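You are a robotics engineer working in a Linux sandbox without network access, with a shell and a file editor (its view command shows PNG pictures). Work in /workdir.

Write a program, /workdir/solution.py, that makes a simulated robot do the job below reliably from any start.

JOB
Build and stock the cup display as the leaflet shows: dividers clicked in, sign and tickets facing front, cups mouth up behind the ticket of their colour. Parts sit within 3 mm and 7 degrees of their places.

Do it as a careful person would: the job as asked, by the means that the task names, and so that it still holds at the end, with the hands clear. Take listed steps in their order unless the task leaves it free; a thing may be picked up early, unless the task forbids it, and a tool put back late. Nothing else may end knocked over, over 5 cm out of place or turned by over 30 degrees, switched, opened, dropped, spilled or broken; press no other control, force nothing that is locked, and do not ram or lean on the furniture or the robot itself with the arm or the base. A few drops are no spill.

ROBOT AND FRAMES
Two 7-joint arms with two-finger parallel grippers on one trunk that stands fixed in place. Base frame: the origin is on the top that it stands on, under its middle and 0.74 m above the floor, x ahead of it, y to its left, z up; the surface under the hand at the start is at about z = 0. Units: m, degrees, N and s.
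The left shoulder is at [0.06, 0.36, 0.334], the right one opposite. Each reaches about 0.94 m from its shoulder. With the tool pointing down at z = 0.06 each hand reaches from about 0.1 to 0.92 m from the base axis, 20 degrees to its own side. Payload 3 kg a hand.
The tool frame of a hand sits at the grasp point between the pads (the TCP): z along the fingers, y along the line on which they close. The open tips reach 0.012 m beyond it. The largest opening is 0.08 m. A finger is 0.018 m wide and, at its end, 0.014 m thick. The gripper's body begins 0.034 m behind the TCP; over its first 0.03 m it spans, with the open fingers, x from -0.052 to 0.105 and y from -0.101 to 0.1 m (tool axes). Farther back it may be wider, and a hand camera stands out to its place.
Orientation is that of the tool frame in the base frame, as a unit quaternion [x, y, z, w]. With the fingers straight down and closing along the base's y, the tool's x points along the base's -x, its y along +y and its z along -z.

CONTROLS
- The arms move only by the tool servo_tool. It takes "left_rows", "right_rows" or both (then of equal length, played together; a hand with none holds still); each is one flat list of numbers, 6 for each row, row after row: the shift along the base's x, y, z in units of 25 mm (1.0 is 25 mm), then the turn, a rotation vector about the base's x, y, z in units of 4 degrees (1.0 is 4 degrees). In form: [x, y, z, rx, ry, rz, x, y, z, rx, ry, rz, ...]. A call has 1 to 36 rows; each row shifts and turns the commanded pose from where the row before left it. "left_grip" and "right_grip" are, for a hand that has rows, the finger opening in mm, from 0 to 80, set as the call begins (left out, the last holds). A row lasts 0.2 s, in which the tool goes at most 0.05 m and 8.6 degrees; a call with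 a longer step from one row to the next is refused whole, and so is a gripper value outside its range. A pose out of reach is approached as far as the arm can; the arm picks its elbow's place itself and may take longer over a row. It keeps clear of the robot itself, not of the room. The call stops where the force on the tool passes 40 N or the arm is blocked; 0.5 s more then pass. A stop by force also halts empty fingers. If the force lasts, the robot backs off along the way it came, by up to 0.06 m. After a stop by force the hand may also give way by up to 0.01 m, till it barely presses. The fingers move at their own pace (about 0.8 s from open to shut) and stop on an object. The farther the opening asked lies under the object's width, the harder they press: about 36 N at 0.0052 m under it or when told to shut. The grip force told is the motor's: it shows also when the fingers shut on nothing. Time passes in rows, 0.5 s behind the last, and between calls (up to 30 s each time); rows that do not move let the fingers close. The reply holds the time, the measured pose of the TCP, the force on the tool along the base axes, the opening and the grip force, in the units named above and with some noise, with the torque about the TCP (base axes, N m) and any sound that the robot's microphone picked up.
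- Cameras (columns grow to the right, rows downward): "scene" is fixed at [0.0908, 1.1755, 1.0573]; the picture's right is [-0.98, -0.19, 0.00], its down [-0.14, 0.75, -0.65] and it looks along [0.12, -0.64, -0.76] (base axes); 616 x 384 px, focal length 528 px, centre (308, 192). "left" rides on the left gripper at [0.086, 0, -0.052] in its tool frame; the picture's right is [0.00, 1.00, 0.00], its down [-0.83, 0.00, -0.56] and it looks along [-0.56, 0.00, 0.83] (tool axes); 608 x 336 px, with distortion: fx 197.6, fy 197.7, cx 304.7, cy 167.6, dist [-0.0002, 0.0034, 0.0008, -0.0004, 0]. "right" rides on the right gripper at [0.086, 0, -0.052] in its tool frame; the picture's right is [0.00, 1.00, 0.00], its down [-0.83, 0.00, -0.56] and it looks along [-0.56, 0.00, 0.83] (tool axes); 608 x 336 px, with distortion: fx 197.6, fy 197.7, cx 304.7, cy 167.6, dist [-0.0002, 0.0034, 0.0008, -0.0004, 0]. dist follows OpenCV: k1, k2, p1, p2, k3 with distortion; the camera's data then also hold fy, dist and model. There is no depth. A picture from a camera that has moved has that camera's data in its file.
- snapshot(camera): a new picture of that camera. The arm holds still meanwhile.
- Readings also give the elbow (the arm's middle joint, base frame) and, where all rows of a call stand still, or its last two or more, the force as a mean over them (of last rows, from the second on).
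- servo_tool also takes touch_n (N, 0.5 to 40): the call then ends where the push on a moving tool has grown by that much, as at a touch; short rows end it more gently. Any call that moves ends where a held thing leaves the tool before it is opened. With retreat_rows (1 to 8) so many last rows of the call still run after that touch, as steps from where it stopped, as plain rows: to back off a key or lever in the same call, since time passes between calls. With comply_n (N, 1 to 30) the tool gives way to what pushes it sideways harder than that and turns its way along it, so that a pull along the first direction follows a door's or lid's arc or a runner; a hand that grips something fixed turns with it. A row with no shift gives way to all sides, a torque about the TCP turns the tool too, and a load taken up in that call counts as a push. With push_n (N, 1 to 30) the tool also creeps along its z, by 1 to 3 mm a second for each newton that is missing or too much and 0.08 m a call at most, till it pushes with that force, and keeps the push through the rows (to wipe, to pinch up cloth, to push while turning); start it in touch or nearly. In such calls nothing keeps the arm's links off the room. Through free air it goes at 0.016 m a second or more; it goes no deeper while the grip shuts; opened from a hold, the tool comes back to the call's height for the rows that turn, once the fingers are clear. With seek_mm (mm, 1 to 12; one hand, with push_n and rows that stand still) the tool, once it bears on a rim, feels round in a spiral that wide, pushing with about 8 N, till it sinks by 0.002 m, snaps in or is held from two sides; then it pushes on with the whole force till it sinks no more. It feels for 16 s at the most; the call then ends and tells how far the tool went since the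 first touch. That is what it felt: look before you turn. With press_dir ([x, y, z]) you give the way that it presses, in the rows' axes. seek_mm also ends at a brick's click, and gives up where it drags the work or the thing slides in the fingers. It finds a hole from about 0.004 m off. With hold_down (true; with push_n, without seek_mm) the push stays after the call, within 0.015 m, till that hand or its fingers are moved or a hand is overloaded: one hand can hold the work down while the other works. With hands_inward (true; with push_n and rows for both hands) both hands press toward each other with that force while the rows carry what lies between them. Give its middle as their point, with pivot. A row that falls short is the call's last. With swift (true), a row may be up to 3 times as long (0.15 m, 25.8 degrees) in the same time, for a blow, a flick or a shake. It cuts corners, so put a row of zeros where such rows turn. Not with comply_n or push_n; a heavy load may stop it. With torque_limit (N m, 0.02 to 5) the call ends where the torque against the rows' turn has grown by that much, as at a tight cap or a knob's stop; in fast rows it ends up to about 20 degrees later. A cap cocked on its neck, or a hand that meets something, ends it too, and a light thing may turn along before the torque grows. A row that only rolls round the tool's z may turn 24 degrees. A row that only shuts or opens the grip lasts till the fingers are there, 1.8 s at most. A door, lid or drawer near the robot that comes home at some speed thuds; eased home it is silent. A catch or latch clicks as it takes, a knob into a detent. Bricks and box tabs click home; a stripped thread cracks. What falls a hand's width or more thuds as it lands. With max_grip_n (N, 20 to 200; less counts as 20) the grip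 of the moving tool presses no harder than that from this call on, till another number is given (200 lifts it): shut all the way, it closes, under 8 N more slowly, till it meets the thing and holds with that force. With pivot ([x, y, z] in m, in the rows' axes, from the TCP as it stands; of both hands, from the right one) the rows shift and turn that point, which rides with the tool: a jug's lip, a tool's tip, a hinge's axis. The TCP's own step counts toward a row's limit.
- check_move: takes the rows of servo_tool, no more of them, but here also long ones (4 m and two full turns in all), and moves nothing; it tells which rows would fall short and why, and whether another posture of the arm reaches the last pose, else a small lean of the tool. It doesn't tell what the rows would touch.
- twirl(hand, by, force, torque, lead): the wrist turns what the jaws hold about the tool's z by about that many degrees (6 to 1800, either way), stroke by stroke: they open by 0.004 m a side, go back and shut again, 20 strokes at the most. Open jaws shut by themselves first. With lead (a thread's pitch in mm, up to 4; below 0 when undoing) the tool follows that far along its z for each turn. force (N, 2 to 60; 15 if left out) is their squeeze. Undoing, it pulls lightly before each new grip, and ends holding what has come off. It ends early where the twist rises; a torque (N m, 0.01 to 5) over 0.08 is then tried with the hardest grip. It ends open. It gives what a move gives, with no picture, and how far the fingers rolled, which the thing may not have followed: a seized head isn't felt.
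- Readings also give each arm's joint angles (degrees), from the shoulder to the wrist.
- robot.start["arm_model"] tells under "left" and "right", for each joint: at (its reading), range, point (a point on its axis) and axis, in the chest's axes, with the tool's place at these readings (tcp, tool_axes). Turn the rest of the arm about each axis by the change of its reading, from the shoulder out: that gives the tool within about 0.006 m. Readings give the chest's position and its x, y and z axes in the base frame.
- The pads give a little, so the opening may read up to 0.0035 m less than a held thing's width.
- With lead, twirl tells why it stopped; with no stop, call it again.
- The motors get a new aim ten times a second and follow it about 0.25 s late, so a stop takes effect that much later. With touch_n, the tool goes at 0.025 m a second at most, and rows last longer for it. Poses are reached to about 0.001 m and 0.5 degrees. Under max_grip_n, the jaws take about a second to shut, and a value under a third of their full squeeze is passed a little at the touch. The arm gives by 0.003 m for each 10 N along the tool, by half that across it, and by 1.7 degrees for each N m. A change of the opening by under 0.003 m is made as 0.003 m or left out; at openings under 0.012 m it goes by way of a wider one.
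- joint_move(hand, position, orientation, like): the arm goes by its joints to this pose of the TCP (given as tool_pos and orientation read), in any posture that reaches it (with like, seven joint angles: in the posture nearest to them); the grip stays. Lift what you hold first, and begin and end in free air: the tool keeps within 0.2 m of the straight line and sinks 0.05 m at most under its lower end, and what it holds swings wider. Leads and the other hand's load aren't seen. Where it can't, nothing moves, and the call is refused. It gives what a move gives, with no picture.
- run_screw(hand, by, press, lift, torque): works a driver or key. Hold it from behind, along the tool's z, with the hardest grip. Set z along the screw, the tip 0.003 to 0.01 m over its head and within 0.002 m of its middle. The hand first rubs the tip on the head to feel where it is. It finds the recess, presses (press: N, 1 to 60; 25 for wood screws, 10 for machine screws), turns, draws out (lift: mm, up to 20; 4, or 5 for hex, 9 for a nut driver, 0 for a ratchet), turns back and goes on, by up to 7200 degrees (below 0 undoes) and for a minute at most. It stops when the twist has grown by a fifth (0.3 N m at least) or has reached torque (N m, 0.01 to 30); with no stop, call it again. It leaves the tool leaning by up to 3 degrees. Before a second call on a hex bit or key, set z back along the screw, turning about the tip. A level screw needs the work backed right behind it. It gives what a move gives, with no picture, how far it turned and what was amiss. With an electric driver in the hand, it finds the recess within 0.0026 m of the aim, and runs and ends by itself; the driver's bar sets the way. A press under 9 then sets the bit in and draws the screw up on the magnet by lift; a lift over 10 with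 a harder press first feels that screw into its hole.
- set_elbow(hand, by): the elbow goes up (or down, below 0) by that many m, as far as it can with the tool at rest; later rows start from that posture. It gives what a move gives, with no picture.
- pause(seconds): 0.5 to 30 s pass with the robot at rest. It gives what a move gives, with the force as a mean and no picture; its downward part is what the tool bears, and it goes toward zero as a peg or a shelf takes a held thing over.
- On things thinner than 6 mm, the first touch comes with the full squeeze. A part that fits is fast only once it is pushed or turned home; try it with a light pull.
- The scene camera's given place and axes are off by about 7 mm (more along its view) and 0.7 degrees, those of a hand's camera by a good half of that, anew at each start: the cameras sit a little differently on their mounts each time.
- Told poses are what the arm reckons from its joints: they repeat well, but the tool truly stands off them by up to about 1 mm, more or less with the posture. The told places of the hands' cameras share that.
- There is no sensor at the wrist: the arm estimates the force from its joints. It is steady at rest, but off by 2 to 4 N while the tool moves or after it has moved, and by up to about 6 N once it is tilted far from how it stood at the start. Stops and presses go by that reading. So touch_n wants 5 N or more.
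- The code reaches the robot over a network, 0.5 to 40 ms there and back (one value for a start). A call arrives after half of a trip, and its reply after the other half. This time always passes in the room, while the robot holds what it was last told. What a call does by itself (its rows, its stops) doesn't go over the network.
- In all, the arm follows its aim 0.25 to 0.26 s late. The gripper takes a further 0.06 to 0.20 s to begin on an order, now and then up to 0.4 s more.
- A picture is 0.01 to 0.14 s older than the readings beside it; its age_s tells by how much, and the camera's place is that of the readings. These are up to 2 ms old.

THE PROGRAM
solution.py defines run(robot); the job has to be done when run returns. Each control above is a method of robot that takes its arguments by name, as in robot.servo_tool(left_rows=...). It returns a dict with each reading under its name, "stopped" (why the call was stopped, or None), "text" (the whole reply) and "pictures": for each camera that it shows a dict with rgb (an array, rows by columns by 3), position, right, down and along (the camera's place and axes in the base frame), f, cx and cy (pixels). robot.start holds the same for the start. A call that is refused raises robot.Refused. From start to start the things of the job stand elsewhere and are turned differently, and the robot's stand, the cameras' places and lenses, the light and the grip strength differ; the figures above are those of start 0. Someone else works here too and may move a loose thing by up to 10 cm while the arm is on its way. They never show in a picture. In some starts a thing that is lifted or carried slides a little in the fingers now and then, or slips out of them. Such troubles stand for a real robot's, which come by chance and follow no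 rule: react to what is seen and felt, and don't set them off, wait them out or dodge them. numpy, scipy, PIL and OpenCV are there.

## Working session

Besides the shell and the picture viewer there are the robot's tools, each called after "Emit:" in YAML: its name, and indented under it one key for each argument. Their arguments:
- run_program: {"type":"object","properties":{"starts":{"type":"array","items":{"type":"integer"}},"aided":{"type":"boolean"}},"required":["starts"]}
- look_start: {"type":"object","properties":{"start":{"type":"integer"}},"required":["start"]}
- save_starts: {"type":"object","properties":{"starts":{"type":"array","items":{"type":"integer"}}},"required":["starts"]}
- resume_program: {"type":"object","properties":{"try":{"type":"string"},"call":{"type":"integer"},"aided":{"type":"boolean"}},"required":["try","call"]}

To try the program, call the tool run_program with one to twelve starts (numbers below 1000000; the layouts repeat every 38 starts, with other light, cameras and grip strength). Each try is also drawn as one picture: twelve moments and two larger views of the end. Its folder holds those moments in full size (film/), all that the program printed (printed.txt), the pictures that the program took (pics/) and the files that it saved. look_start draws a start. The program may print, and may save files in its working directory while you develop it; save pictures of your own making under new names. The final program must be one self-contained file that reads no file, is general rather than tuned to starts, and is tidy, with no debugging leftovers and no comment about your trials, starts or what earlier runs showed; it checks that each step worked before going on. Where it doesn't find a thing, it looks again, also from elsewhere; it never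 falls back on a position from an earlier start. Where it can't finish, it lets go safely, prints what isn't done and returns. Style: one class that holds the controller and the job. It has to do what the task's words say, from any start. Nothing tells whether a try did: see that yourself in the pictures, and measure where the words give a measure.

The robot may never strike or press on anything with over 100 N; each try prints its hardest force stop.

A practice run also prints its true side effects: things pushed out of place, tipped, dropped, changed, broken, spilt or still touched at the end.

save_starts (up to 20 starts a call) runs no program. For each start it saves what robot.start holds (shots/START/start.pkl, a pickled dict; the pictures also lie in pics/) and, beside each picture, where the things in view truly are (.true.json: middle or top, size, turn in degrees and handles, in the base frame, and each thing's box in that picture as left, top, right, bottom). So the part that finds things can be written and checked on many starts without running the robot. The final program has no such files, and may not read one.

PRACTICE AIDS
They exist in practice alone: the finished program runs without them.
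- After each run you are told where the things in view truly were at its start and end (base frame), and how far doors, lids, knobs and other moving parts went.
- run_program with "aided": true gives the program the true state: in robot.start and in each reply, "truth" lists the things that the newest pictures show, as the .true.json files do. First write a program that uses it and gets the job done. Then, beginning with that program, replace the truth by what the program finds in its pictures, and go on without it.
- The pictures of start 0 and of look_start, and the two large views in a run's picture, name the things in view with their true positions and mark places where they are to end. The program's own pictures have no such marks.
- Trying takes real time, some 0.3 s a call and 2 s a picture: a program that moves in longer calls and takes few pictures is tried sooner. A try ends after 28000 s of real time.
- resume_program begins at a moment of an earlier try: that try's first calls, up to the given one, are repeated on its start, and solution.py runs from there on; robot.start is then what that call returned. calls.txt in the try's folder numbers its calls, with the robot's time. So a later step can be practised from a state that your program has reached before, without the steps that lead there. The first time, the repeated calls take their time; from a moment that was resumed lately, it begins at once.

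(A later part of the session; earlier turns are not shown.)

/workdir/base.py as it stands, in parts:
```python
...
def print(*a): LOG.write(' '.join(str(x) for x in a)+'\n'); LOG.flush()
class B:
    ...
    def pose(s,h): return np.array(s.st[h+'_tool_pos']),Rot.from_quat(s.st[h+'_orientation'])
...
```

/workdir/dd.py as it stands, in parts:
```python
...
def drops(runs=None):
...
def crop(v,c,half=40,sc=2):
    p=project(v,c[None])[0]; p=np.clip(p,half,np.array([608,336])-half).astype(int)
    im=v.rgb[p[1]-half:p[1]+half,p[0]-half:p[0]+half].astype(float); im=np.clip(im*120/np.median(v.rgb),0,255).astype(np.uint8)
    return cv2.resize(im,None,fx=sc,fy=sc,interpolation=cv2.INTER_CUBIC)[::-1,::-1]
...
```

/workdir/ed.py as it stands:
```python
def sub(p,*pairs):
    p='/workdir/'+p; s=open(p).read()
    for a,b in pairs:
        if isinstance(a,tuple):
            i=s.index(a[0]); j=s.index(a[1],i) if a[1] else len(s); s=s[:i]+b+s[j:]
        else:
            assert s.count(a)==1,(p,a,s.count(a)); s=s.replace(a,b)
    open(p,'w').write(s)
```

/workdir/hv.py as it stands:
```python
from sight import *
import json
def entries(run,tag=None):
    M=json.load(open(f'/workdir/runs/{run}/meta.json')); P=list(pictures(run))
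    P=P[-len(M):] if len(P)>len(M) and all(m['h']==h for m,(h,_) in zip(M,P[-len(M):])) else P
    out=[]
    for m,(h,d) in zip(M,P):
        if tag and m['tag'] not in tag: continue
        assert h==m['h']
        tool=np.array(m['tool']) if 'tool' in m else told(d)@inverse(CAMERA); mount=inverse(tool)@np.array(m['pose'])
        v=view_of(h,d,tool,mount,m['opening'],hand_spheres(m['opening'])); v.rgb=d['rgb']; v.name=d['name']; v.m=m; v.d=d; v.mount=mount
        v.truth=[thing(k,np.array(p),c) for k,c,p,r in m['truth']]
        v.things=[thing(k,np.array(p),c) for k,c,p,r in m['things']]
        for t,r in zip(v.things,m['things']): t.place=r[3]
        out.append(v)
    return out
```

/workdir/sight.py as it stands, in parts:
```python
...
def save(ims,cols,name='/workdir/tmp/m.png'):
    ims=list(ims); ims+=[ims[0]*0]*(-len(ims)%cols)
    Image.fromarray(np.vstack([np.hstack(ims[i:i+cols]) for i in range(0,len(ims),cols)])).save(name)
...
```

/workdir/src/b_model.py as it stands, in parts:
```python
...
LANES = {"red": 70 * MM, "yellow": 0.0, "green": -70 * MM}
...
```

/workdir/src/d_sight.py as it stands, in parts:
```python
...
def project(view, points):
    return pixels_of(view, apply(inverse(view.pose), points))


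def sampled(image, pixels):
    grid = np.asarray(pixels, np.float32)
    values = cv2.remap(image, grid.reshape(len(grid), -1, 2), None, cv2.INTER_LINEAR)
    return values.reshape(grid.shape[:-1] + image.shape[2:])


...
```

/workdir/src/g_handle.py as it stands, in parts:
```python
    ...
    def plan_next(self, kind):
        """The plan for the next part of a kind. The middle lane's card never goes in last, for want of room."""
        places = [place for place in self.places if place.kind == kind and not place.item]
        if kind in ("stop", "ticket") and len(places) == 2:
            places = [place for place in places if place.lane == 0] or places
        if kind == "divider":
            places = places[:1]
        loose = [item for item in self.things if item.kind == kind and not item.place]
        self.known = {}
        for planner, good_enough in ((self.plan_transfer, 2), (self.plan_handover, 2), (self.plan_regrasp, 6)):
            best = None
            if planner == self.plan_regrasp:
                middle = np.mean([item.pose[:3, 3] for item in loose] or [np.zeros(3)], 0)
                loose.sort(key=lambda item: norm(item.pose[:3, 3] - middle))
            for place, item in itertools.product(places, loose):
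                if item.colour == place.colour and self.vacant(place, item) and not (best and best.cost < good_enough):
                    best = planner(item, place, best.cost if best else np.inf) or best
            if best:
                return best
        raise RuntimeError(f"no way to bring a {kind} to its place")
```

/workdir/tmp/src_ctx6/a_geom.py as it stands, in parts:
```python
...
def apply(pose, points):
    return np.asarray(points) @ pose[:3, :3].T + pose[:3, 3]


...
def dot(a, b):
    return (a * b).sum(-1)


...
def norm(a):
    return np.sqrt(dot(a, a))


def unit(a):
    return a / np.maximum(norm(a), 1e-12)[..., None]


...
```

```bash
cd /workdir && python3 - <<'E'
from ed import sub
sub('src/g_handle.py',
 ('''        if kind == "divider":
            places = places[:1]
''','''        if kind in ("divider", "cup"):
            places = places[:1]
'''))
E
./build.sh dev.py; (timeout 570 python3 plantest.py 8 10 15 25 34 0 1 2 3 4 5 6 7 9 11 12 13 14 16 cup > tmp/p1.txt & timeout 570 python3 plantest.py 17 18 19 20 21 22 23 24 26 27 28 29 30 31 32 33 35 36 37 cup > tmp/p2.txt; wait); cat tmp/p1.txt tmp/p2.txt | sed 's/d: s: t: //; s/ s: t.*//' | paste - -
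```

```text
8 y0.43 c:2.2,1.5,0.9,1.3,1.4,1.0	10 y0.43 c:2.2,1.6,0.9,1.4,1.4,0.9
15 y0.43 c:2.2,1.6,0.9,1.3,1.4,1.0	25 y0.43 c:2.2,1.5,0.9,1.4,1.4,1.0
34 y0.43 c:2.2,1.5,0.9,2.6,1.5,0.9	0 y0.33 c:1.0,0.9,1.0,1.5,0.9,1.0
1 y0.33 c:1.0,1.0,1.0,1.4,0.9,0.8	2 y0.33 c:1.0,0.9,0.9,1.4,0.9,1.0
3 y0.13 c:0.9,1.3,1.0,1.0,0.9,0.8	4 y-0.02 c:1.0,0.9,0.8,0.8,0.7,0.8
5 y0.13 c:0.9,1.2,1.0,0.9,0.9,0.7	6 y-0.07 c:0.9,1.5,0.8,0.9,0.7,0.8
7 y0.03 c:1.1,0.9,0.8,0.9,0.7,0.8	9 y0.13 c:1.0,1.1,1.0,0.9,0.9,0.8
11 y0.18 c:1.0,1.8,1.0,0.9,1.0,0.8	12 y0.03 c:1.1,0.9,0.8,0.9,0.7,0.7
13 y0.03 c:1.1,0.9,0.8,1.0,0.7,0.7	14 y0.13 c:0.9,1.3,1.0,0.9,0.8,0.8
16 y0.33 c:1.0,0.9,1.0,1.4,0.9,1.0	17 y0.13 c:1.0,1.3,1.0,0.9,0.9,0.8
18 y0.33 c:1.0,1.0,1.0,1.5,0.9,1.0	19 y0.13 c:1.0,1.0,1.0,0.9,0.9,0.8
20 y0.33 c:1.0,0.9,1.0,1.5,0.9,0.8	21 y0.23 c:0.9,1.0,0.9,1.0,0.8,0.9
22 y0.33 c:1.0,1.0,1.0,1.4,0.9,1.0	23 y0.33 c:1.0,0.9,1.0,1.5,1.0,0.8
24 y0.33 c:1.0,1.0,1.0,1.4,0.9,1.0	26 y0.33 c:1.0,1.0,1.0,2.3,0.9,1.0
27 y-0.07 c:0.9,1.3,0.8,0.8,0.8,0.8	28 y-0.07 c:0.9,1.2,0.8,0.8,0.8,0.9
29 y-0.07 c:0.9,0.9,0.8,1.0,0.7,0.9	30 y0.33 c:1.0,0.9,1.0,1.5,0.9,1.0
31 y0.33 c:1.0,1.0,1.0,1.4,1.0,1.0	32 y0.23 c:0.9,1.0,0.9,0.9,1.0,0.9
33 y0.03 c:1.1,0.9,0.8,0.8,0.7,0.8	35 y0.03 c:1.1,0.9,0.8,1.0,0.7,0.7
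36 y0.03 c:1.1,1.0,0.8,0.9,0.7,0.7	37 y0.03 c:1.1,1.0,0.8,1.0,0.7,0.8
```

```bash
cd /workdir && cat > t5.py <<'E'
from dd import *
D=[d for d in drops() if d.kind in('ticket','cup') and d.t['tilt']>5]
for d in D: print(d.run,d.kind,d.colour,d.t['centre'],d.t['yaw'],d.t['tilt'])
rows=[crop(d.views[i],d.c,36,2) for i in (0,2) for d in D[:7]]
# rectified faces of tickets in the rack, from look_again views
faces=[]
for run in ('034_start4','034_start6','034_start12','034_start14'):
    for v in entries(run,['look_again','check_placed']):
        for t in v.truth:
            if t.kind=='ticket' and norm(t.pose[:3,3]-v.pose[:3,3])<.17 and dot(unit(v.pose[:3,3]-t.pose[:3,3]),t.pose[:3,1])>.55:
                xs,zs=np.meshgrid(np.linspace(.036,-.036,144),np.linspace(.036,-.036,144))
                P=apply(t.pose,np.stack([xs,0*xs+.0025,zs],-1)); im=sampled(v.rgb,project(v,P))
                faces.append((dot(unit(v.pose[:3,3]-t.pose[:3,3]),t.pose[:3,1]),t.colour,np.clip(im*130./np.median(v.rgb),0,255).astype(np.uint8)))
faces.sort(key=lambda f:-f[0]); F=[]
for c in LANES: F+=[f[2] for f in faces if f[1]==c][:2]
for f in F: f[::20,::2]=0; f[::2,12::20]=0
F+=[rows[0]*0]*(7-len(F)); n=len(D[:7])
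save(rows+F[:n],n)
E
python3 t5.py
```

```text
035_start1 ticket green [0.204, 0.252, 0.031] -89.0 18
035_start19 ticket green [0.19, -0.023, 0.012] -118.0 53
035_start25 cup yellow [0.33, 0.43, 0.043] 102.0 40
035_start25 cup green [0.373, 0.308, 0.067] -125.0 52
035_start32 ticket green [0.193, 0.061, 0.003] 90.0 90
035_start32 ticket yellow [0.232, -0.073, 0.003] 173.0 90
035_start33 ticket yellow [0.205, 0.02, 0.031] -90.0 20
```

View /workdir/tmp/m.png

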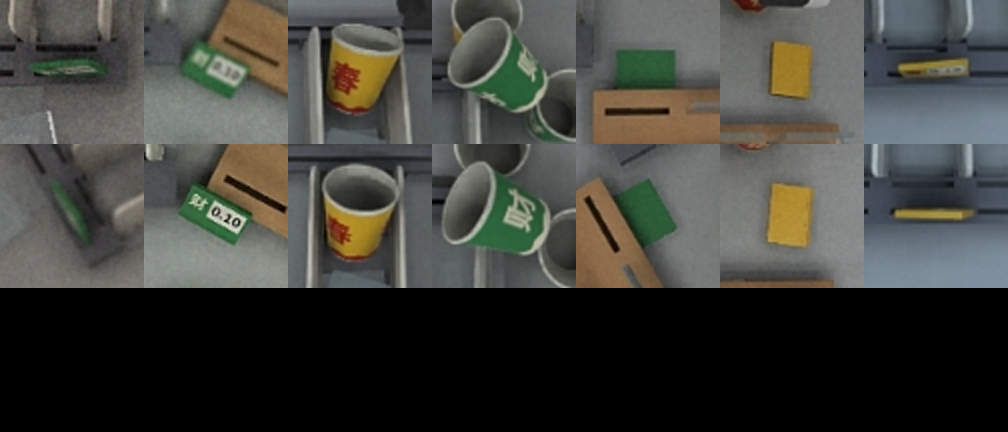

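```bash
cd /workdir && wc -l src/*.py && cat build.sh && cat src/a_geom.py src/b_model.py
```

```text
  260 src/a_geom.py
  105 src/b_model.py
   94 src/c_grasp.py
  387 src/d_sight.py
  216 src/e_motion.py
  157 src/f_look.py
  177 src/g_handle.py
  195 src/h_insert.py
   40 src/i_job.py
 1631 total
#!/bin/bash
# build.sh [extra files] -> solution.py
cd /workdir; cat src/[a-y]_*.py "$@" > solution.py
"""Builds and stocks the paper cup display with two arms and their hand cameras.

Poses are 4 x 4 matrices in the base frame, lengths are in metres. A flat part's own frame has
x along its length, y out of its printed face and z up.
"""
import contextlib
import copy
import functools
import itertools
from types import SimpleNamespace

import cv2
import numpy as np
from scipy import fft, ndimage
from scipy.spatial.transform import Rotation

MM = 0.001
FAR = 0.03
HANDS = ("left", "right")
OTHER = {"left": "right", "right": "left"}


# ---------------------------------------------------------------- poses

def frame(position=(0, 0, 0), rotation=np.eye(3)):
    pose = np.eye(4)
    pose[:3, :3], pose[:3, 3] = rotation, position
    return pose


def shift(x=0.0, y=0.0, z=0.0):
    return frame((x, y, z))


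def turn(axis, degrees):
    return frame(rotation=Rotation.from_euler(axis, degrees, degrees=True).as_matrix())


def planar(x, y, yaw, z=0.0):
    return shift(x, y, z) @ turn("z", yaw)


def yaw_of(pose):
    return np.degrees(np.arctan2(pose[1, 0], pose[0, 0]))


def inverse(pose):
    return frame(-pose[:3, :3].T @ pose[:3, 3], pose[:3, :3].T)


def apply(pose, points):
    return np.asarray(points) @ pose[:3, :3].T + pose[:3, 3]


def step_between(start, end):
    """The shift and the rotation vector (degrees) that lead from one pose to another."""
    spin = Rotation.from_matrix(end[:3, :3] @ start[:3, :3].T).as_rotvec(degrees=True)
    return end[:3, 3] - start[:3, 3], spin


def nudged(pose, change):
    """The pose shifted and turned (radians) along its own axes."""
    return pose @ frame(change[:3], Rotation.from_rotvec(change[3:6]).as_matrix())


def dot(a, b):
    return (a * b).sum(-1)


def cross(a, b):
    return a[..., (1, 2, 0)] * b[..., (2, 0, 1)] - a[..., (2, 0, 1)] * b[..., (1, 2, 0)]


def norm(a):
    return np.sqrt(dot(a, a))


def unit(a):
    return a / np.maximum(norm(a), 1e-12)[..., None]


DOWN = turn("y", 180)


# ---------------------------------------------------------------- the arms

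# Modified Denavit-Hartenberg rows (a, d, twist in quarter turns) of the right arm, which the left mirrors.
LINKS = ((0, 0.333, 0), (0, 0, -1), (0, 0.316, 1), (0.0825, 0, 1),
         (-0.0825, 0.384, -1), (0, 0, 1), (0.088, 0, 1), (0, 0.207, 0))
ARM_BASE = np.array([0.06, -0.36, 0.001])
MIRROR = {"right": np.ones(3), "left": np.array([1.0, -1.0, 1.0])}
HAND_MOUNT = np.radians(225)
READING_SIGN = np.array([1, 1, 1, -1, 1, -1, 1])
READING_ZERO = np.array([0, 0, 0, 0, 0, 180, 45])
JOINT_LOW = np.radians([-164, -99, -164, -174, -164, 1, -164])
JOINT_HIGH = np.radians([164, 99, 164, -6, 164, 213, 164])
JOINT_LEVER = np.array([0.8, 0.8, 0.5, 0.5, 0.25, 0.25, 0.15])
RAISED = np.radians([0, -25, 0, -115, 0, 90, 45])

# Spheres that fill the links: link, centre in its frame, radius.
LINK_SPHERES = np.array([
    (0, 0, -.08, 0, .06), (0, 0, -.03, 0, .06), (0, 0, 0, -.12, .06), (0, 0, 0, -.17, .06),
    (0, 0, -.025, -.07, .06), (1, 0, 0, .03, .06), (1, 0, 0, .08, .06), (1, 0, -.12, 0, .06),
    (1, 0, -.17, 0, .06), (1, 0, -.07, .025, .06), (2, 0, 0, -.06, .05), (2, 0, 0, -.1, .06),
    (2, .08, .06, 0, .055), (2, .08, .02, 0, .055), (2, .04, .03, -.035, .055), (3, 0, 0, .02, .055),
    (3, 0, 0, .06, .055), (3, -.08, .095, 0, .06), (3, -.08, .06, 0, .055), (3, -.04, .035, .03, .055),
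    (4, 0, .055, 0, .052), (4, 0, .075, 0, .052), (4, 0, 0, -.22, .06), (4, 0, .05, -.18, .05),
    (4, 0, .075, -.14, .035), (4, 0, .082, -.11, .033), (4, 0, .087, -.08, .033), (4, 0, .09, -.05, .035),
    (5, 0, 0, 0, .055), (5, .088, .035, 0, .05), (5, .088, -.01, 0, .05), (5, .045, 0, 0, .05),
    (6, 0, 0, .08, .048), (6, .045, .045, .083, .028)])
SPHERE_LINK = LINK_SPHERES[:, 0].astype(int)

# Spheres that fill the gripper's body, its side box and the camera: centre in the tool frame, radius.
BODY_SPHERES = np.array(
    [(0, y, z, .021) for y in np.linspace(-.081, .081, 9) for z in (-.055, -.082)]
    + [(x, y, -.044, .010) for y in np.linspace(-.088, .088, 13) for x in (-.008, .008)]
    + [(-.040, y, z, .014) for y in np.linspace(-.034, .034, 5) for z in (-.049, -.066)]
    + [(x, y, -.045, .006) for x in (-.014, .014) for y in (-.096, .096)]
    + [(-.048, y, -.043, .005) for y in (-.039, .039)]
    + [(.090, y, -.058, .021) for y in (-.004, .004)]
    + [(0, 0, -.09, .033), (.04, 0, -.077, .012), (.06, 0, -.069, .012)])

# Spheres that fill one finger, measured from its pad.
FINGER_SPHERES = np.array(
    [(x, y, .008, .004) for x in (-.005, .005) for y in (.004, .010)]
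    + [(x, y, z, r) for x in (-.002, .002) for y, z, r in (
        (.007, .002, .007), (.007, -.004, .007), (.0105, -.014, .008), (.014, -.022, .009), (.018, -.03, .01))])


def hand_spheres(opening):
    finger = FINGER_SPHERES + (0, opening / 2, 0, 0)
    return np.vstack([BODY_SPHERES, finger, finger * (1, -1, 1, 1)])


LINK_OFFSETS = np.array([turn("x", 90 * twist) @ shift(a, 0, d) for a, d, twist in LINKS])


def link_frames(hand, joints):
    """Axes and origins of the seven links and the tool for each row of joint angles."""
    angles = np.c_[np.atleast_2d(joints), np.full(np.size(joints) // 7, -HAND_MOUNT)].T[..., None]
    cos, sin, mirror = np.cos(angles), np.sin(angles), MIRROR[hand]
    poses = np.repeat(LINK_OFFSETS[:, None], angles.shape[1], 1)
    x, y = LINK_OFFSETS[:, None, :, 0], LINK_OFFSETS[:, None, :, 1]
    poses[..., 0], poses[..., 1] = cos * x + sin * y, cos * y - sin * x
    for link in range(1, 8):
        poses[link] = poses[link - 1] @ poses[link]
    poses = poses.swapaxes(0, 1)
    axes = poses[..., :3, :3] * mirror[:, None]
    axes[:, -1] *= mirror
    return axes, (poses[..., :3, 3] + ARM_BASE) * mirror


def tool_pose(hand, joints):
    axes, origins = link_frames(hand, joints)
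    return frame(origins[0, -1], axes[0, -1])


def arm_spheres(hand, joints, on_tool):
    """Centres (posture, sphere, 3) and radii of the links' spheres and of those riding on the tool."""
    axes, origins = link_frames(hand, joints)
    links = origins[:, SPHERE_LINK] + np.einsum("nkij,kj->nki", axes[:, SPHERE_LINK], LINK_SPHERES[:, 1:4])
    riding = origins[:, -1:] + on_tool[:, :3] @ axes[:, -1].transpose(0, 2, 1)
    return np.concatenate([links, riding], 1), np.r_[LINK_SPHERES[:, 4], on_tool[:, 3]]


def limit_gap(joints):
    return np.minimum(joints - JOINT_LOW, JOINT_HIGH - joints).min(-1)


def postures(hand, pose, count=140):
    """Joint angles that reach the tool pose, solved in closed form for a range of last joint angles."""
    mirror = MIRROR[hand]
    position, axes = pose[:3, 3] * mirror, pose[:3, :3] * mirror[:, None] * mirror
    q7 = np.linspace(JOINT_LOW[6], JOINT_HIGH[6], count)
    roll = (q7 - HAND_MOUNT)[:, None]
    x6, y6 = np.cos(roll) * axes[:, 0] - np.sin(roll) * axes[:, 1], -axes[:, 2]
    y5 = -cross(x6, y6)
    to_shoulder = ARM_BASE + (0, 0, 0.333) - position - 0.207 * y6 + 0.088 * x6
    upper, fore = np.hypot(0.316, 0.0825), np.hypot(0.384, 0.0825)
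    along_x, along_y = dot(to_shoulder, x6), dot(to_shoulder, y6)
    with np.errstate(invalid="ignore"):
        q4 = np.arccos((upper ** 2 + fore ** 2 - dot(to_shoulder, to_shoulder)) / (2 * upper * fore))
        q4 -= np.pi + np.arctan2(0.0825, 0.316) + np.arctan2(0.0825, 0.384)
        c4, s4 = np.cos(q4), np.sin(q4)
        side = np.sign(0.0825 - 0.0825 * c4 - 0.316 * s4)
        spread = np.arccos((0.0825 * s4 - 0.316 * c4 - 0.384) / np.hypot(along_x, along_y))
    found = []
    for wrist, shoulder in itertools.product((1, -1), repeat=2):
        q6 = (np.arctan2(along_x, along_y) + wrist * spread + 0.5) % (2 * np.pi) - 0.5
        c6, s6 = np.cos(q6)[:, None], np.sin(q6)[:, None]
        x5, z5 = c6 * x6 - s6 * y6, s6 * x6 + c6 * y6
        q5 = np.arctan2(-dot(to_shoulder, y5) * side, dot(to_shoulder, x5) * side)
        x4 = np.cos(q5)[:, None] * x5 - np.sin(q5)[:, None] * y5
        x3, z3 = c4[:, None] * x4 - s4[:, None] * z5, s4[:, None] * x4 + c4[:, None] * z5
        q2 = shoulder * np.arccos(np.clip(z3[:, 2], -1, 1))
        q1 = np.arctan2(shoulder * z3[:, 1], shoulder * z3[:, 0])
        z2 = np.stack([-np.sin(q1), np.cos(q1), 0 * q1], 1)
        q3 = np.arctan2(dot(x3, z2), dot(x3, cross(z2, z3)))
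        found.append(np.stack([q1, q2, q3, q4, q5, q6, q7], 1))
    found = np.vstack(found)
    return found[limit_gap(found) > 0.02]


def follow(hand, joints, goal, steps=2):
    """Where each posture ends when its tool goes straight to the goal, and whether it gets there."""
    joints = np.array(joints, ndmin=2)
    sign = MIRROR[hand][1]
    for left in [*range(steps, 0, -1), 1, 1]:
        axes, origins = link_frames(hand, joints)
        spin = cross(axes[:, -1].swapaxes(1, 2), goal[:3, :3].T).sum(1) / 2
        error = np.hstack([goal[:3, 3] - origins[:, -1], 0.3 * spin])
        pivots = sign * axes[:, :7, :, 2]
        jacobian = np.concatenate([cross(pivots, origins[:, -1:] - origins[:, :7]), 0.3 * pivots], 2)
        damped = jacobian.transpose(0, 2, 1) @ jacobian + 1e-4 * np.eye(6)
        joints = joints + (jacobian @ np.linalg.solve(damped, error[..., None] / left))[..., 0]
    return joints, norm(error) < 0.5 * MM


# ---------------------------------------------------------------- distances

def solid(pose, half, rounding=0.0):
    """A box whose upright edges may be rounded, as one row of numbers that ends with its bounds."""
    extent = np.abs(pose[:3, :3]) @ half
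    return np.r_[inverse(pose)[:3].ravel(), half, rounding, pose[:3, 3] - extent, pose[:3, 3] + extent]


def post(x, y, bottom, top, radius):
    return solid(shift(x, y, (bottom + top) / 2), (radius, radius, (top - bottom) / 2), radius)


def solid_gaps(centres, radii, solids):
    """The gap between each sphere and the nearest solid, up to FAR."""
    solids, flat = np.asarray(solids), centres.reshape(-1, 3)
    sizes = np.broadcast_to(radii, centres.shape[:-1]).ravel()
    near = np.ones((len(flat), len(solids)), bool)
    for axis in range(3):
        along = flat[:, axis, None]
        near &= (along + (sizes + FAR)[:, None] > solids[:, 16 + axis])
        near &= (along - (sizes + FAR)[:, None] < solids[:, 19 + axis])
    sphere, which = np.nonzero(near)
    rows = solids[which]
    to_local, rounding = rows[:, :12].reshape(-1, 3, 4), rows[:, 15]
    local = np.einsum("nij,nj->ni", to_local[..., :3], flat[sphere]) + to_local[..., 3]
    x, y, z = (np.abs(local) - rows[:, 12:15]).T
    x, y = x + rounding, y + rounding
    level = np.hypot(np.maximum(x, 0), np.maximum(y, 0)) + np.minimum(np.maximum(x, y), 0) - rounding
    distance = np.hypot(np.maximum(level, 0), np.maximum(z, 0)) + np.minimum(np.maximum(level, z), 0)
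    gaps = np.full(len(flat), FAR)
    np.minimum.at(gaps, sphere, distance - sizes[sphere])
    return gaps.reshape(centres.shape[:-1])


def sphere_gaps(centres, radii, others, other_radii):
    """The least gap between two sets of spheres, for each posture."""
    centres, others = centres.astype(np.float32), others.astype(np.float32)
    squares = dot(centres, centres)[..., None] + dot(others, others)[..., None, :]
    squares -= 2 * centres @ np.swapaxes(others, -1, -2)
    gaps = np.sqrt(np.maximum(squares, 0)) - (radii[:, None] + other_radii).astype(np.float32)
    return gaps.min((-1, -2), initial=FAR)


# ---------------------------------------------------------------- the room and the kit

TABLE = solid(shift(0.4, 0, -0.5), (2, 2, 0.5))
WALLS = [solid(shift(1.33, 0, 0), (0.5, 2, 2)), solid(shift(-0.95, 0, 0), (0.5, 2, 2)),
         solid(shift(0, 1.5, 0), (2, 0.45, 2)), solid(shift(0, -1.5, 0), (2, 0.45, 2))]
BENCH = (0.05, -0.6), (0.66, 0.9)
NOT_YET_SEEN = [solid(shift(0.4, 0, 0), (2, 2, 0.16)), solid(shift(1.08, 0, 0), (0.5, 2, 0.28))]
LOW_THINGS = solid(shift(0.4, 0, 0), (2, 2, 0.055))
# The arms' feet and the mast between them, with the berth that the arms keep from them.
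ROBOT_SOLIDS = np.array(
    [post(0.06, y, -0.1, 0.16, 0.1) for y in (-0.36, 0.36)]
    + [solid(shift(-0.03, y, 0), (0.09, 0.12, 0.145), 0.03) for y in (-0.36, 0.36)]
    + [post(0, 0, -0.1, 0.07, 0.053), solid(shift(-0.016, 0, 0.087), (0.099, 0.032, 0.023)),
       solid(shift(0, 0, 0.1) @ turn("y", -12.5) @ shift(z=0.5), (0.03, 0.03, 0.5), 0.03)])
ARM_MARGIN = 0.015
TRAVEL_MARGIN = 0.015

SIZE = {"divider": np.array([140, 4, 46]) * MM, "stop": np.array([52, 5, 50]) * MM,
        "ticket": np.array([52, 5, 36]) * MM, "sign": np.array([220, 4, 150]) * MM,
        "cup": np.array([58, 58, 60]) * MM}
SEAT, SLOT_DEPTH = 6 * MM, 13 * MM
LANES = {"red": 70 * MM, "yellow": 0.0, "green": -70 * MM}
DIVIDER_ROWS = np.array([-105, -35, 35, 105]) * MM
SLOT_ROW = {"ticket": -98 * MM, "stop": -76 * MM, "sign": 81 * MM}
CUP_ROWS = (-35 * MM, 35 * MM)
KIT = {"divider": 4, "stop": 3, "ticket": 3, "cup": 6, "sign": 1}
RACK_SLOTS = {kind: [shift(x * MM, y * MM, 5 * MM + SIZE[kind][2] / 2) for x in (-68, 0, 68)]
              for kind, y in (("ticket", 24), ("stop", -24))}
LIFT = {"divider": 0.07, "stop": 0.06, "ticket": 0.06, "cup": 0.08, "sign": 0.08}
BACK_OFF = 0.07
ENTRY_PITCH = {"divider": 6.5, "stop": 6.5, "ticket": 6.5, "sign": 4.5}
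ENTRY_INSET, RIM_TOUCH = 3.5 * MM, 4 * MM
PROBES = np.array([0, 1.2, -1.2, 2.4, -2.4, 0.6, -0.6, 1.8, -1.8, 3.4, -3.4]) * MM
TOLERANCE = 2.6 * MM

# What each kind of thing fills, as boxes in its own frame: centre, half size and rounding in mm.
SHAPES = {
    "divider": [((0, 0, 0), (70, 2, 23), 0), ((0, 0, -17), (70, 6, 6), 0)],
    "stop": [((0, 0, 0), (26, 2.5, 25), 0)],
    "ticket": [((0, 0, 0), (26, 2.5, 18), 0)],
    "sign": [((0, 0, 0), (110, 2, 75), 0)],
    "cup": [((0, 0, 0), (29, 29, 30), 29)],
    "tray": [((0, 0, 3), (75, 123, 3), 0), ((-88.5, 0, 10), (18.5, 123, 10), 0),
             ((81.5, 0, 10), (11.5, 123, 10), 0)],
    "rack": [((0, 0, 9), (104, 42, 9), 0)],
    "holder": [((0, 0, 9), (121, 25, 9), 0)],
}


def thing(kind, pose, colour=None, stand=None):
    return SimpleNamespace(kind=kind, pose=pose, colour=colour, place=None, stand=stand, home=pose)


def places_in(tray):
    """Where the leaflet puts each part, in the order of its steps."""
    spots = [("divider", None, 0, y, 0) for y in DIVIDER_ROWS]
    spots += [("stop", None, SLOT_ROW["stop"], y, 90) for y in LANES.values()]
    spots += [("ticket", colour, SLOT_ROW["ticket"], y, 90) for colour, y in LANES.items()]
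    spots += [("cup", colour, x, y, 0) for x in CUP_ROWS for colour, y in LANES.items()]
    spots += [("sign", None, SLOT_ROW["sign"], 0, 90)]
    return [SimpleNamespace(kind=kind, colour=colour, lane=y, slotted=kind != "cup", item=None,
                            pose=tray @ planar(x, y, yaw, SEAT + SIZE[kind][2] / 2))
            for kind, colour, x, y, yaw in spots]


def pitched(kind, side, along, across, sink, pitch):
    """A part's pose in the frame of its place, one lower corner leading and `sink` below the slot's lip."""
    corner = SIZE[kind] / 2 * (side, 0, -1)
    return (frame(corner + (side * along, across, SLOT_DEPTH)) @ turn("y", side * pitch)
            @ shift(z=-sink) @ frame(-corner))


def slot_offsets(kind, side, pose):
    """The `along`, `across` and `sink` of a pitched pose."""
    corner = SIZE[kind] / 2 * (side, 0, -1)
    offset = apply(pose, corner) - corner
    sink = (SLOT_DEPTH - offset[2]) / pose[2, 2]
    crossing = offset + sink * pose[:3, 2]
    return side * crossing[0], crossing[1], sink


def solids_of(item):
    return [solid(item.pose @ frame(np.array(centre) * MM), np.array(half) * MM, rounding * MM)
            for centre, half, rounding in SHAPES[item.kind]]


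def leaflet_solid(foot):
    return solid(foot @ turn("x", 28) @ shift(0, -0.08, 0.155), (0.22, 0.085, 0.16))


def part_spheres(kind, pose):
    """Spheres that fill a part."""
    if kind == "rack":
        grid = [(x, y, 0.012) for x in np.linspace(-0.095, 0.095, 15) for y in (-0.033, 0.033)]
        return np.c_[apply(pose, grid), np.full(len(grid), 0.011)]
    if kind == "cup":
        return np.c_[apply(pose, [(0, 0, -0.006), (0, 0, 0.012)]), (0.03, 0.032)]
    length, _, height = SIZE[kind] / 2 - 5 * MM
    xs, zs = (np.linspace(-half, half, int(half / 0.011) + 2) for half in (length, height))
    grid = [(x, 0, z) for x in xs for z in zs]
    return np.c_[apply(pose, grid), np.full(len(grid), 7 * MM)]


CAMERA = shift(0.086, 0, -0.052) @ turn("y", -34.2) @ turn("z", 90)
```

```bash
cd /workdir && cat src/c_grasp.py src/e_motion.py
```

```text
# ---------------------------------------------------------------- grasps

def grasp(pose, width, spare, cost, sides=(1, -1), drop=0.0, release=8 * MM, force=200):
    """A tool pose in the part's frame. Either of `sides` may lead into a slot, to be let go `drop` above its seat."""
    return SimpleNamespace(pose=pose, width=width, opening=width + spare, release=width + release,
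                           wide=min(width + 30 * MM, 0.078), cost=cost, sides=sides, drop=drop, force=force)


def usable(kind, holds):
    """The grasps in which the gripper's body keeps off the part, cheapest first."""
    body = solids_of(thing(kind, np.eye(4)))
    return sorted((hold for hold in holds
                   if solid_gaps(apply(hold.pose, BODY_SPHERES[:, :3]), BODY_SPHERES[:, 3], body).min() > 4 * MM),
                  key=lambda hold: hold.cost)


@functools.cache
def grasps_from_above(kind):
    """Grasps of an upright part. Long parts are taken near one end, so that they do not pivot on their leading corner."""
    length, thickness, height = SIZE[kind]
    found = []
    if kind == "cup":
        for lean, heading, flip in itertools.product((0, 15, -15, 30, -30), range(15, 360, 30), (0, 180)):
            wall = turn("z", heading) @ shift(0, 27 * MM, height / 2 - 1 * MM) @ turn("x", -8)
            pose = wall @ turn("y", lean) @ turn("z", flip) @ DOWN
            found.append(grasp(pose, 3 * MM, 12 * MM, abs(lean) / 25, release=10 * MM, force=20))
        return usable(kind, found)
    depths = {"divider": (9, 2), "stop": (7,), "ticket": (5,), "sign": (15,)}[kind]
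    offsets = {"divider": (25, 15, 40), "sign": (70, 55)}.get(kind, (0, 12))
    for lean, offset, side, depth, spare, flip in itertools.product(
            (0, 12, -12, 24, -24, 36, -36), offsets, (1, -1), depths, (16, 9), (0, 180)):
        if offset or side > 0:
            pose = shift(side * offset * MM, 0, height / 2 - depth * MM) @ turn("y", lean) @ turn("z", flip)
            cost = abs(lean) / 40 + 0.6 * offsets.index(offset) + 0.8 * (depth < depths[0]) + 0.5 * (spare < 16)
            found.append(grasp(pose @ DOWN, thickness, spare * MM, cost, (side,) if offsets[0] else (1, -1)))
    if kind in ("stop", "ticket"):
        for lean, offset, above, spare, flip in itertools.product(
                (0, 10, -10, 15, -15, 20, -20, 25, -25, 30, -30, 35, -35), (0, 4, -4), (-1, 2.5), (12, 2), (90, -90)):
            pose = shift(0, offset * MM, height / 2 + above * MM) @ turn("x", lean) @ turn("z", flip)
            cost = 0.4 + abs(lean) / 40 + abs(offset) / 8 + 0.5 * (above > 0) + 0.2 * (spare < 12)
            found.append(grasp(pose @ DOWN, length, spare * MM, cost, drop=6 * MM, release=3 * MM, force=30))
    return usable(kind, found)


def grasps_when_fallen(item):
    """Grasps of a part that lies on its side, away from its top so that the other hand can take it there."""
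    length, _, height = SIZE[item.kind]
    ground = inverse(item.pose) @ planar(*item.pose[:2, 3], yaw_of(item.pose), item.pose[2, 3] - 4 * MM)
    found = []
    if item.kind == "divider":
        for offset, side, lean, spare, flip in itertools.product((45, 55, 30), (1, -1), (10, 20, 0, 30), (14, 7), (0, 180)):
            tips = 12.5 * MM * np.cos(np.radians(lean)) + 9 * MM * np.sin(np.radians(lean))
            pose = ground @ shift(side * offset * MM, 0, tips) @ turn("y", side * lean) @ turn("z", flip) @ DOWN
            found.append(grasp(pose, height, spare * MM, abs(lean - 10) / 40 + abs(offset - 45) / 30 + (spare < 14)))
    return usable(item.kind, found)


def fingertip_on(end, hold):
    """The tool pose, turned as in the grasp, at which one shut finger rests on the middle of a divider's top."""
    axes = (end @ hold.pose)[:3, :3]
    tip = (np.clip(-0.05 * axes[2, 0], -9 * MM, 9 * MM), 7 * MM, 12 * MM)
    return frame(apply(end, SIZE["divider"] / 2 * UP) - axes @ tip, axes)


def alike(kind, pose):
    """The poses in which a part looks the same."""
    return [pose @ turn("z", angle) for angle in range(0, 360, 30)] if kind == "cup" else [pose]


def upright(item):
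    return item.pose[2, 2] > 0.9


def hands_apart(first, second):
    """Whether one hand can come to its grasp and the other can leave its own without their touching."""
    def swept(hold, opening, backs):
        spheres = hand_spheres(opening)
        return (np.vstack([apply(hold.pose @ shift(z=-back), spheres[:, :3]) for back in backs]),
                np.tile(spheres[:, 3], len(backs)))

    backs = (0, 0.015, 0.035)
    return min(sphere_gaps(*swept(first, first.width, (0,)), *swept(second, second.wide, backs)),
               sphere_gaps(*swept(first, first.opening, backs), *swept(second, second.width, (0,)))) > 5 * MM


def meeting_poses(giver, first, second):
    """Poses of a part in the air at which both tools point down and toward each other."""
    giving, taking = first.pose[:3, 2], second.pose[:3, 2]
    toward = (0, -1 if giver == "left" else 1, 0)
    facing = Rotation.align_vectors([toward, (0, 0, -1)], [unit(giving - taking), unit(giving + taking + 1e-3)])[0]
    for swing, heading in itertools.product((20, -10, 50), (0, 30, -30)):
        yield planar(0.38, 0, heading, 0.36) @ turn("y", -swing) @ frame(rotation=facing.as_matrix())

class CupDisplay:
    """The controller and the job."""

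    def __init__(self, robot):
        self.robot = robot
        self.now = robot.start
        self.aim = {hand: self.tool(hand) for hand in HANDS}
        self.load = dict.fromkeys(HANDS)
        self.mounts = dict.fromkeys(HANDS, CAMERA)
        self.tray = self.rack = self.trouble = None
        self.things, self.places, self.shunned, self.known = [], [], [], {}
        self.snapped, self.last_goal = False, None
        self.fixtures = [TABLE, *WALLS, *NOT_YET_SEEN]
        self.random = np.random.default_rng(0)

    # ------------------------------------------------------------ readings

    def tool(self, hand):
        return frame(self.now[f"{hand}_tool_pos"], Rotation.from_quat(self.now[f"{hand}_orientation"]).as_matrix())

    def joints(self, hand):
        return np.radians(READING_SIGN * np.array(self.now[f"{hand}_joint angles"]) + READING_ZERO)

    def opening(self, hand):
        return self.now[f"{hand}_width"]

    # ------------------------------------------------------------ short straight moves

    def servo(self, hand, *poses, pace=0.03, rest=0, opening=None, **options):
        """Leads the tool through the poses at `pace` metres a row. False if it was stopped on the way."""
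        rows, last = [], self.aim[hand]
        for pose in poses:
            move, spin = step_between(last, pose)
            count = int(np.ceil(max(norm(move) / pace, norm(spin) / min(8, 400 * pace), 1)))
            rows += [np.r_[move / 0.025, spin / 4] / count] * count
            last = pose
        rows += [np.zeros(6)] * rest
        if opening is not None:
            options[f"{hand}_grip"] = float(np.clip(opening / MM, 0, 80))
        for first in range(0, len(rows), 36):
            options[f"{hand}_rows"] = np.concatenate(rows[first:first + 36]).tolist()
            self.now = self.robot.servo_tool(**options)
            self.snapped |= any(line.startswith("heard") and "snap" in line for line in self.now["text"].splitlines())
            if self.now["stopped"] or "out of reach" in self.now["text"]:
                self.aim[hand] = self.tool(hand)
                return False
        self.aim[hand] = self.tool(hand) if "push_n" in options else last
        return True

    def set_opening(self, hand, opening, **options):
        """Moves the fingers and waits for them. A small change, which they would leave out, goes by way of a wider one."""
        if 0 < opening < 0.07 and 0.5 * MM < abs(self.opening(hand) - opening) < 3.5 * MM and not self.load[hand]:
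            self.set_opening(hand, opening + 8 * MM)
        self.servo(hand, rest=1, opening=opening, **options)
        for _ in range(4):
            before = self.opening(hand)
            if opening > 0 and abs(before - opening) < 1.5 * MM:
                return
            self.servo(hand, rest=1)
            if abs(self.opening(hand) - before) < 0.3 * MM:
                return

    # ------------------------------------------------------------ keeping clear

    def solids(self, without=()):
        held = [load.item for load in self.load.values() if load]
        standing = [item for item in self.things if not any(item is other for other in (*without, *held))]
        return self.fixtures + [row for item in standing for row in solids_of(item)]

    def on_tool(self, hand):
        load = self.load[hand]
        spheres = hand_spheres(self.opening(hand))
        return np.vstack([spheres, part_spheres(load.item.kind, load.pose)]) if load else spheres

    def slack(self, hand, joints, on_tool, solids, margin, other_joints=None):
        """How much more room each posture has than it needs."""
        centres, radii = arm_spheres(hand, joints, on_tool)
        other = OTHER[hand]
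        others, other_radii = arm_spheres(
            other, self.joints(other) if other_joints is None else other_joints, self.on_tool(other))
        low, high = centres.min((0, 1)) - 0.16, centres.max((0, 1)) + 0.16
        near = ((others[0] > low) & (others[0] < high)).all(1)
        shoulder, forearm, riding = slice(0, 10), slice(22, 28), slice(len(LINK_SPHERES), None)
        margins = np.r_[np.full(len(LINK_SPHERES), ARM_MARGIN), np.full(len(on_tool), margin)]
        free, sizes = centres[:, 10:], radii[10:]
        return np.min([
            (solid_gaps(free, sizes, solids) - margins[10:]).min(1),
            solid_gaps(free, sizes, ROBOT_SOLIDS).min(1),
            sphere_gaps(centres, radii, others[0, near], other_radii[near]) - ARM_MARGIN,
            sphere_gaps(centres[:, 22:], radii[22:], centres[:, shoulder], radii[shoulder]) - ARM_MARGIN,
            sphere_gaps(centres[:, riding], radii[riding], centres[:, forearm], radii[forearm]) - ARM_MARGIN], 0)

    def posture_for(self, hand, poses, on_tool, solids, margin, other_joints=None):
        """The easiest posture at the last pose from which the tool can go straight along the poses."""
        joints = postures(hand, poses[0])
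        joints = joints[(limit_gap(joints) > 0.05) & (joints[:, 3] < -0.7)]
        cost = (0.25 * joints[:, 2] ** 2 + 0.15 * joints[:, 4] ** 2 + 2 * np.exp(-limit_gap(joints) / 0.15)
                + 0.15 * np.abs(joints - self.joints(hand)) @ JOINT_LEVER)
        order = np.argsort(cost)
        for batch in (order[:8:2], order[8::max(1, len(order) // 24)]):
            kept, price = joints[batch], cost[batch]
            for index, pose in enumerate(poses):
                if len(kept) and index:
                    kept, arrived = follow(hand, kept, pose)
                    good = arrived & (limit_gap(kept) > 0.04) & (kept[:, 3] < -0.65)
                    kept, price = kept[good], price[good]
                if len(kept):
                    slack = self.slack(hand, kept, on_tool, solids, margin, other_joints)
                    kept, price = kept[slack > 0], (price + 0.3 * np.exp(-np.abs(slack) / 0.005))[slack > 0]
            if len(kept):
                return SimpleNamespace(joints=kept[price.argmin()], cost=price.min())
        return None

    # ------------------------------------------------------------ long moves

    def route(self, hand, goal):
        """Postures that lead to the goal through free air."""
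        start, on_tool, solids = self.joints(hand), self.on_tool(hand), self.solids() + [LOW_THINGS]
        ends = np.array([start, goal])
        tight = np.minimum(self.slack(hand, ends, on_tool, solids, TRAVEL_MARGIN), 0) - 2 * MM

        def length(a, b):
            return np.abs(a - b) @ JOINT_LEVER

        def roomy(joints):
            needed = np.minimum((tight + 0.05 * length(joints[:, None], ends)).min(1), 0)
            return self.slack(hand, joints, on_tool, solids, TRAVEL_MARGIN) >= needed

        def advance(origin, target):
            """The last free posture on the straight way to the target."""
            way = np.linspace(origin, target, int(length(origin, target) / 0.03) + 2)
            for first in range(1, len(way), 16):
                free = roomy(way[first:first + 16])
                if not free.all():
                    return way[max(first + free.argmin() - 2, 0)]
            return target

        def grow(tree, target):
            """Extends a tree of ways toward the target and returns the new way."""
            nearest = tree[length(np.array([way[-1] for way in tree]), target).argmin()]
            end = advance(nearest[-1], target)
            if length(end, nearest[-1]) < 1e-6:
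                return nearest
            middle = (nearest[-1] + end) / 2
            tree += [nearest + [middle], nearest + [middle, end]]
            return tree[-1]

        def straightened(way):
            last = next(k for k in range(len(way) - 1, 0, -1) if k == 1 or advance(way[0], way[k]) is way[k])
            return [way[last]] + (straightened(way[last:]) if last < len(way) - 1 else [])

        trees = [[start]], [[goal]]
        for attempt in range(500):
            side = attempt % 2
            if attempt == 0:
                target = start
            elif attempt < 7:
                rise = shift(0.02 * ((attempt - 1) // 2), 0, 0.07 * ((attempt + 1) // 2))
                target = follow(hand, ends[side], rise @ tool_pose(hand, ends[side]), 6)[0][0]
            else:
                blend = self.random.dirichlet((0.5, 0.5, 0.5)) @ [start, goal, RAISED]
                target = blend + self.random.normal(0, min(0.2 + attempt / 150, 0.9), 7)
            way = grow(trees[side], np.clip(target, JOINT_LOW + 0.04, JOINT_HIGH - 0.04) if attempt else start)
            back = grow(trees[1 - side], way[-1])
            if length(way[-1], back[-1]) < 1e-6:
                whole = way + back[-2::-1]
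                return straightened(whole[::-1] if side else whole)
        raise RuntimeError(f"no free way for the {hand} arm")

    def joint_step(self, hand, start, goal):
        """One straight move in the joints, cut in two where it would swing wide or is refused."""
        pose = tool_pose(hand, goal)
        way = link_frames(hand, np.linspace(start, goal, 13))[1][:, -1]
        if (norm(way - np.linspace(way[0], way[-1], 13)).max() < 0.12
                and way[:, 2].min() > min(way[0, 2], way[-1, 2]) - 0.03):
            with contextlib.suppress(self.robot.Refused):
                self.now = self.robot.joint_move(
                    hand=hand, position=pose[:3, 3].tolist(),
                    orientation=Rotation.from_matrix(pose[:3, :3]).as_quat().tolist(),
                    like=((np.degrees(goal) - READING_ZERO) * READING_SIGN).tolist())
                return self.check_arrival(hand, pose)
        if np.abs(goal - start).max() < 0.15:
            self.servo(hand, pose)
            return self.check_arrival(hand, pose)
        self.joint_step(hand, start, (start + goal) / 2)
        self.joint_step(hand, (start + goal) / 2, goal)

    def check_arrival(self, hand, pose):
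        arrived = not self.now["stopped"] and norm(self.tool(hand)[:3, 3] - pose[:3, 3]) < 4 * MM
        self.aim[hand] = pose if arrived else self.tool(hand)
        if not arrived:
            self.check_load(hand)
            raise RuntimeError(f"the {hand} arm was stopped on its way")

    def travel(self, hand, goal):
        self.last_goal = hand, tool_pose(hand, goal)
        if np.abs(goal - self.joints(hand)).max() > 0.02:
            for joints in self.route(hand, goal):
                self.joint_step(hand, self.joints(hand), joints)

    def park(self, hand):
        if np.abs(RAISED - self.joints(hand)).max() > 0.1:
            self.travel(hand, RAISED)

    def go_to(self, hand, pose):
        """Takes the tool to a pose in free air. False if no posture reaches it."""
        on_tool = self.on_tool(hand) if self.load[hand] else hand_spheres(0.08)
        found = self.posture_for(hand, [pose], on_tool, self.solids() + [LOW_THINGS], TRAVEL_MARGIN, RAISED)
        if found:
            self.park(OTHER[hand])
            try:
                self.travel(hand, found.joints)
            except RuntimeError:
                return False
        return bool(found)
```

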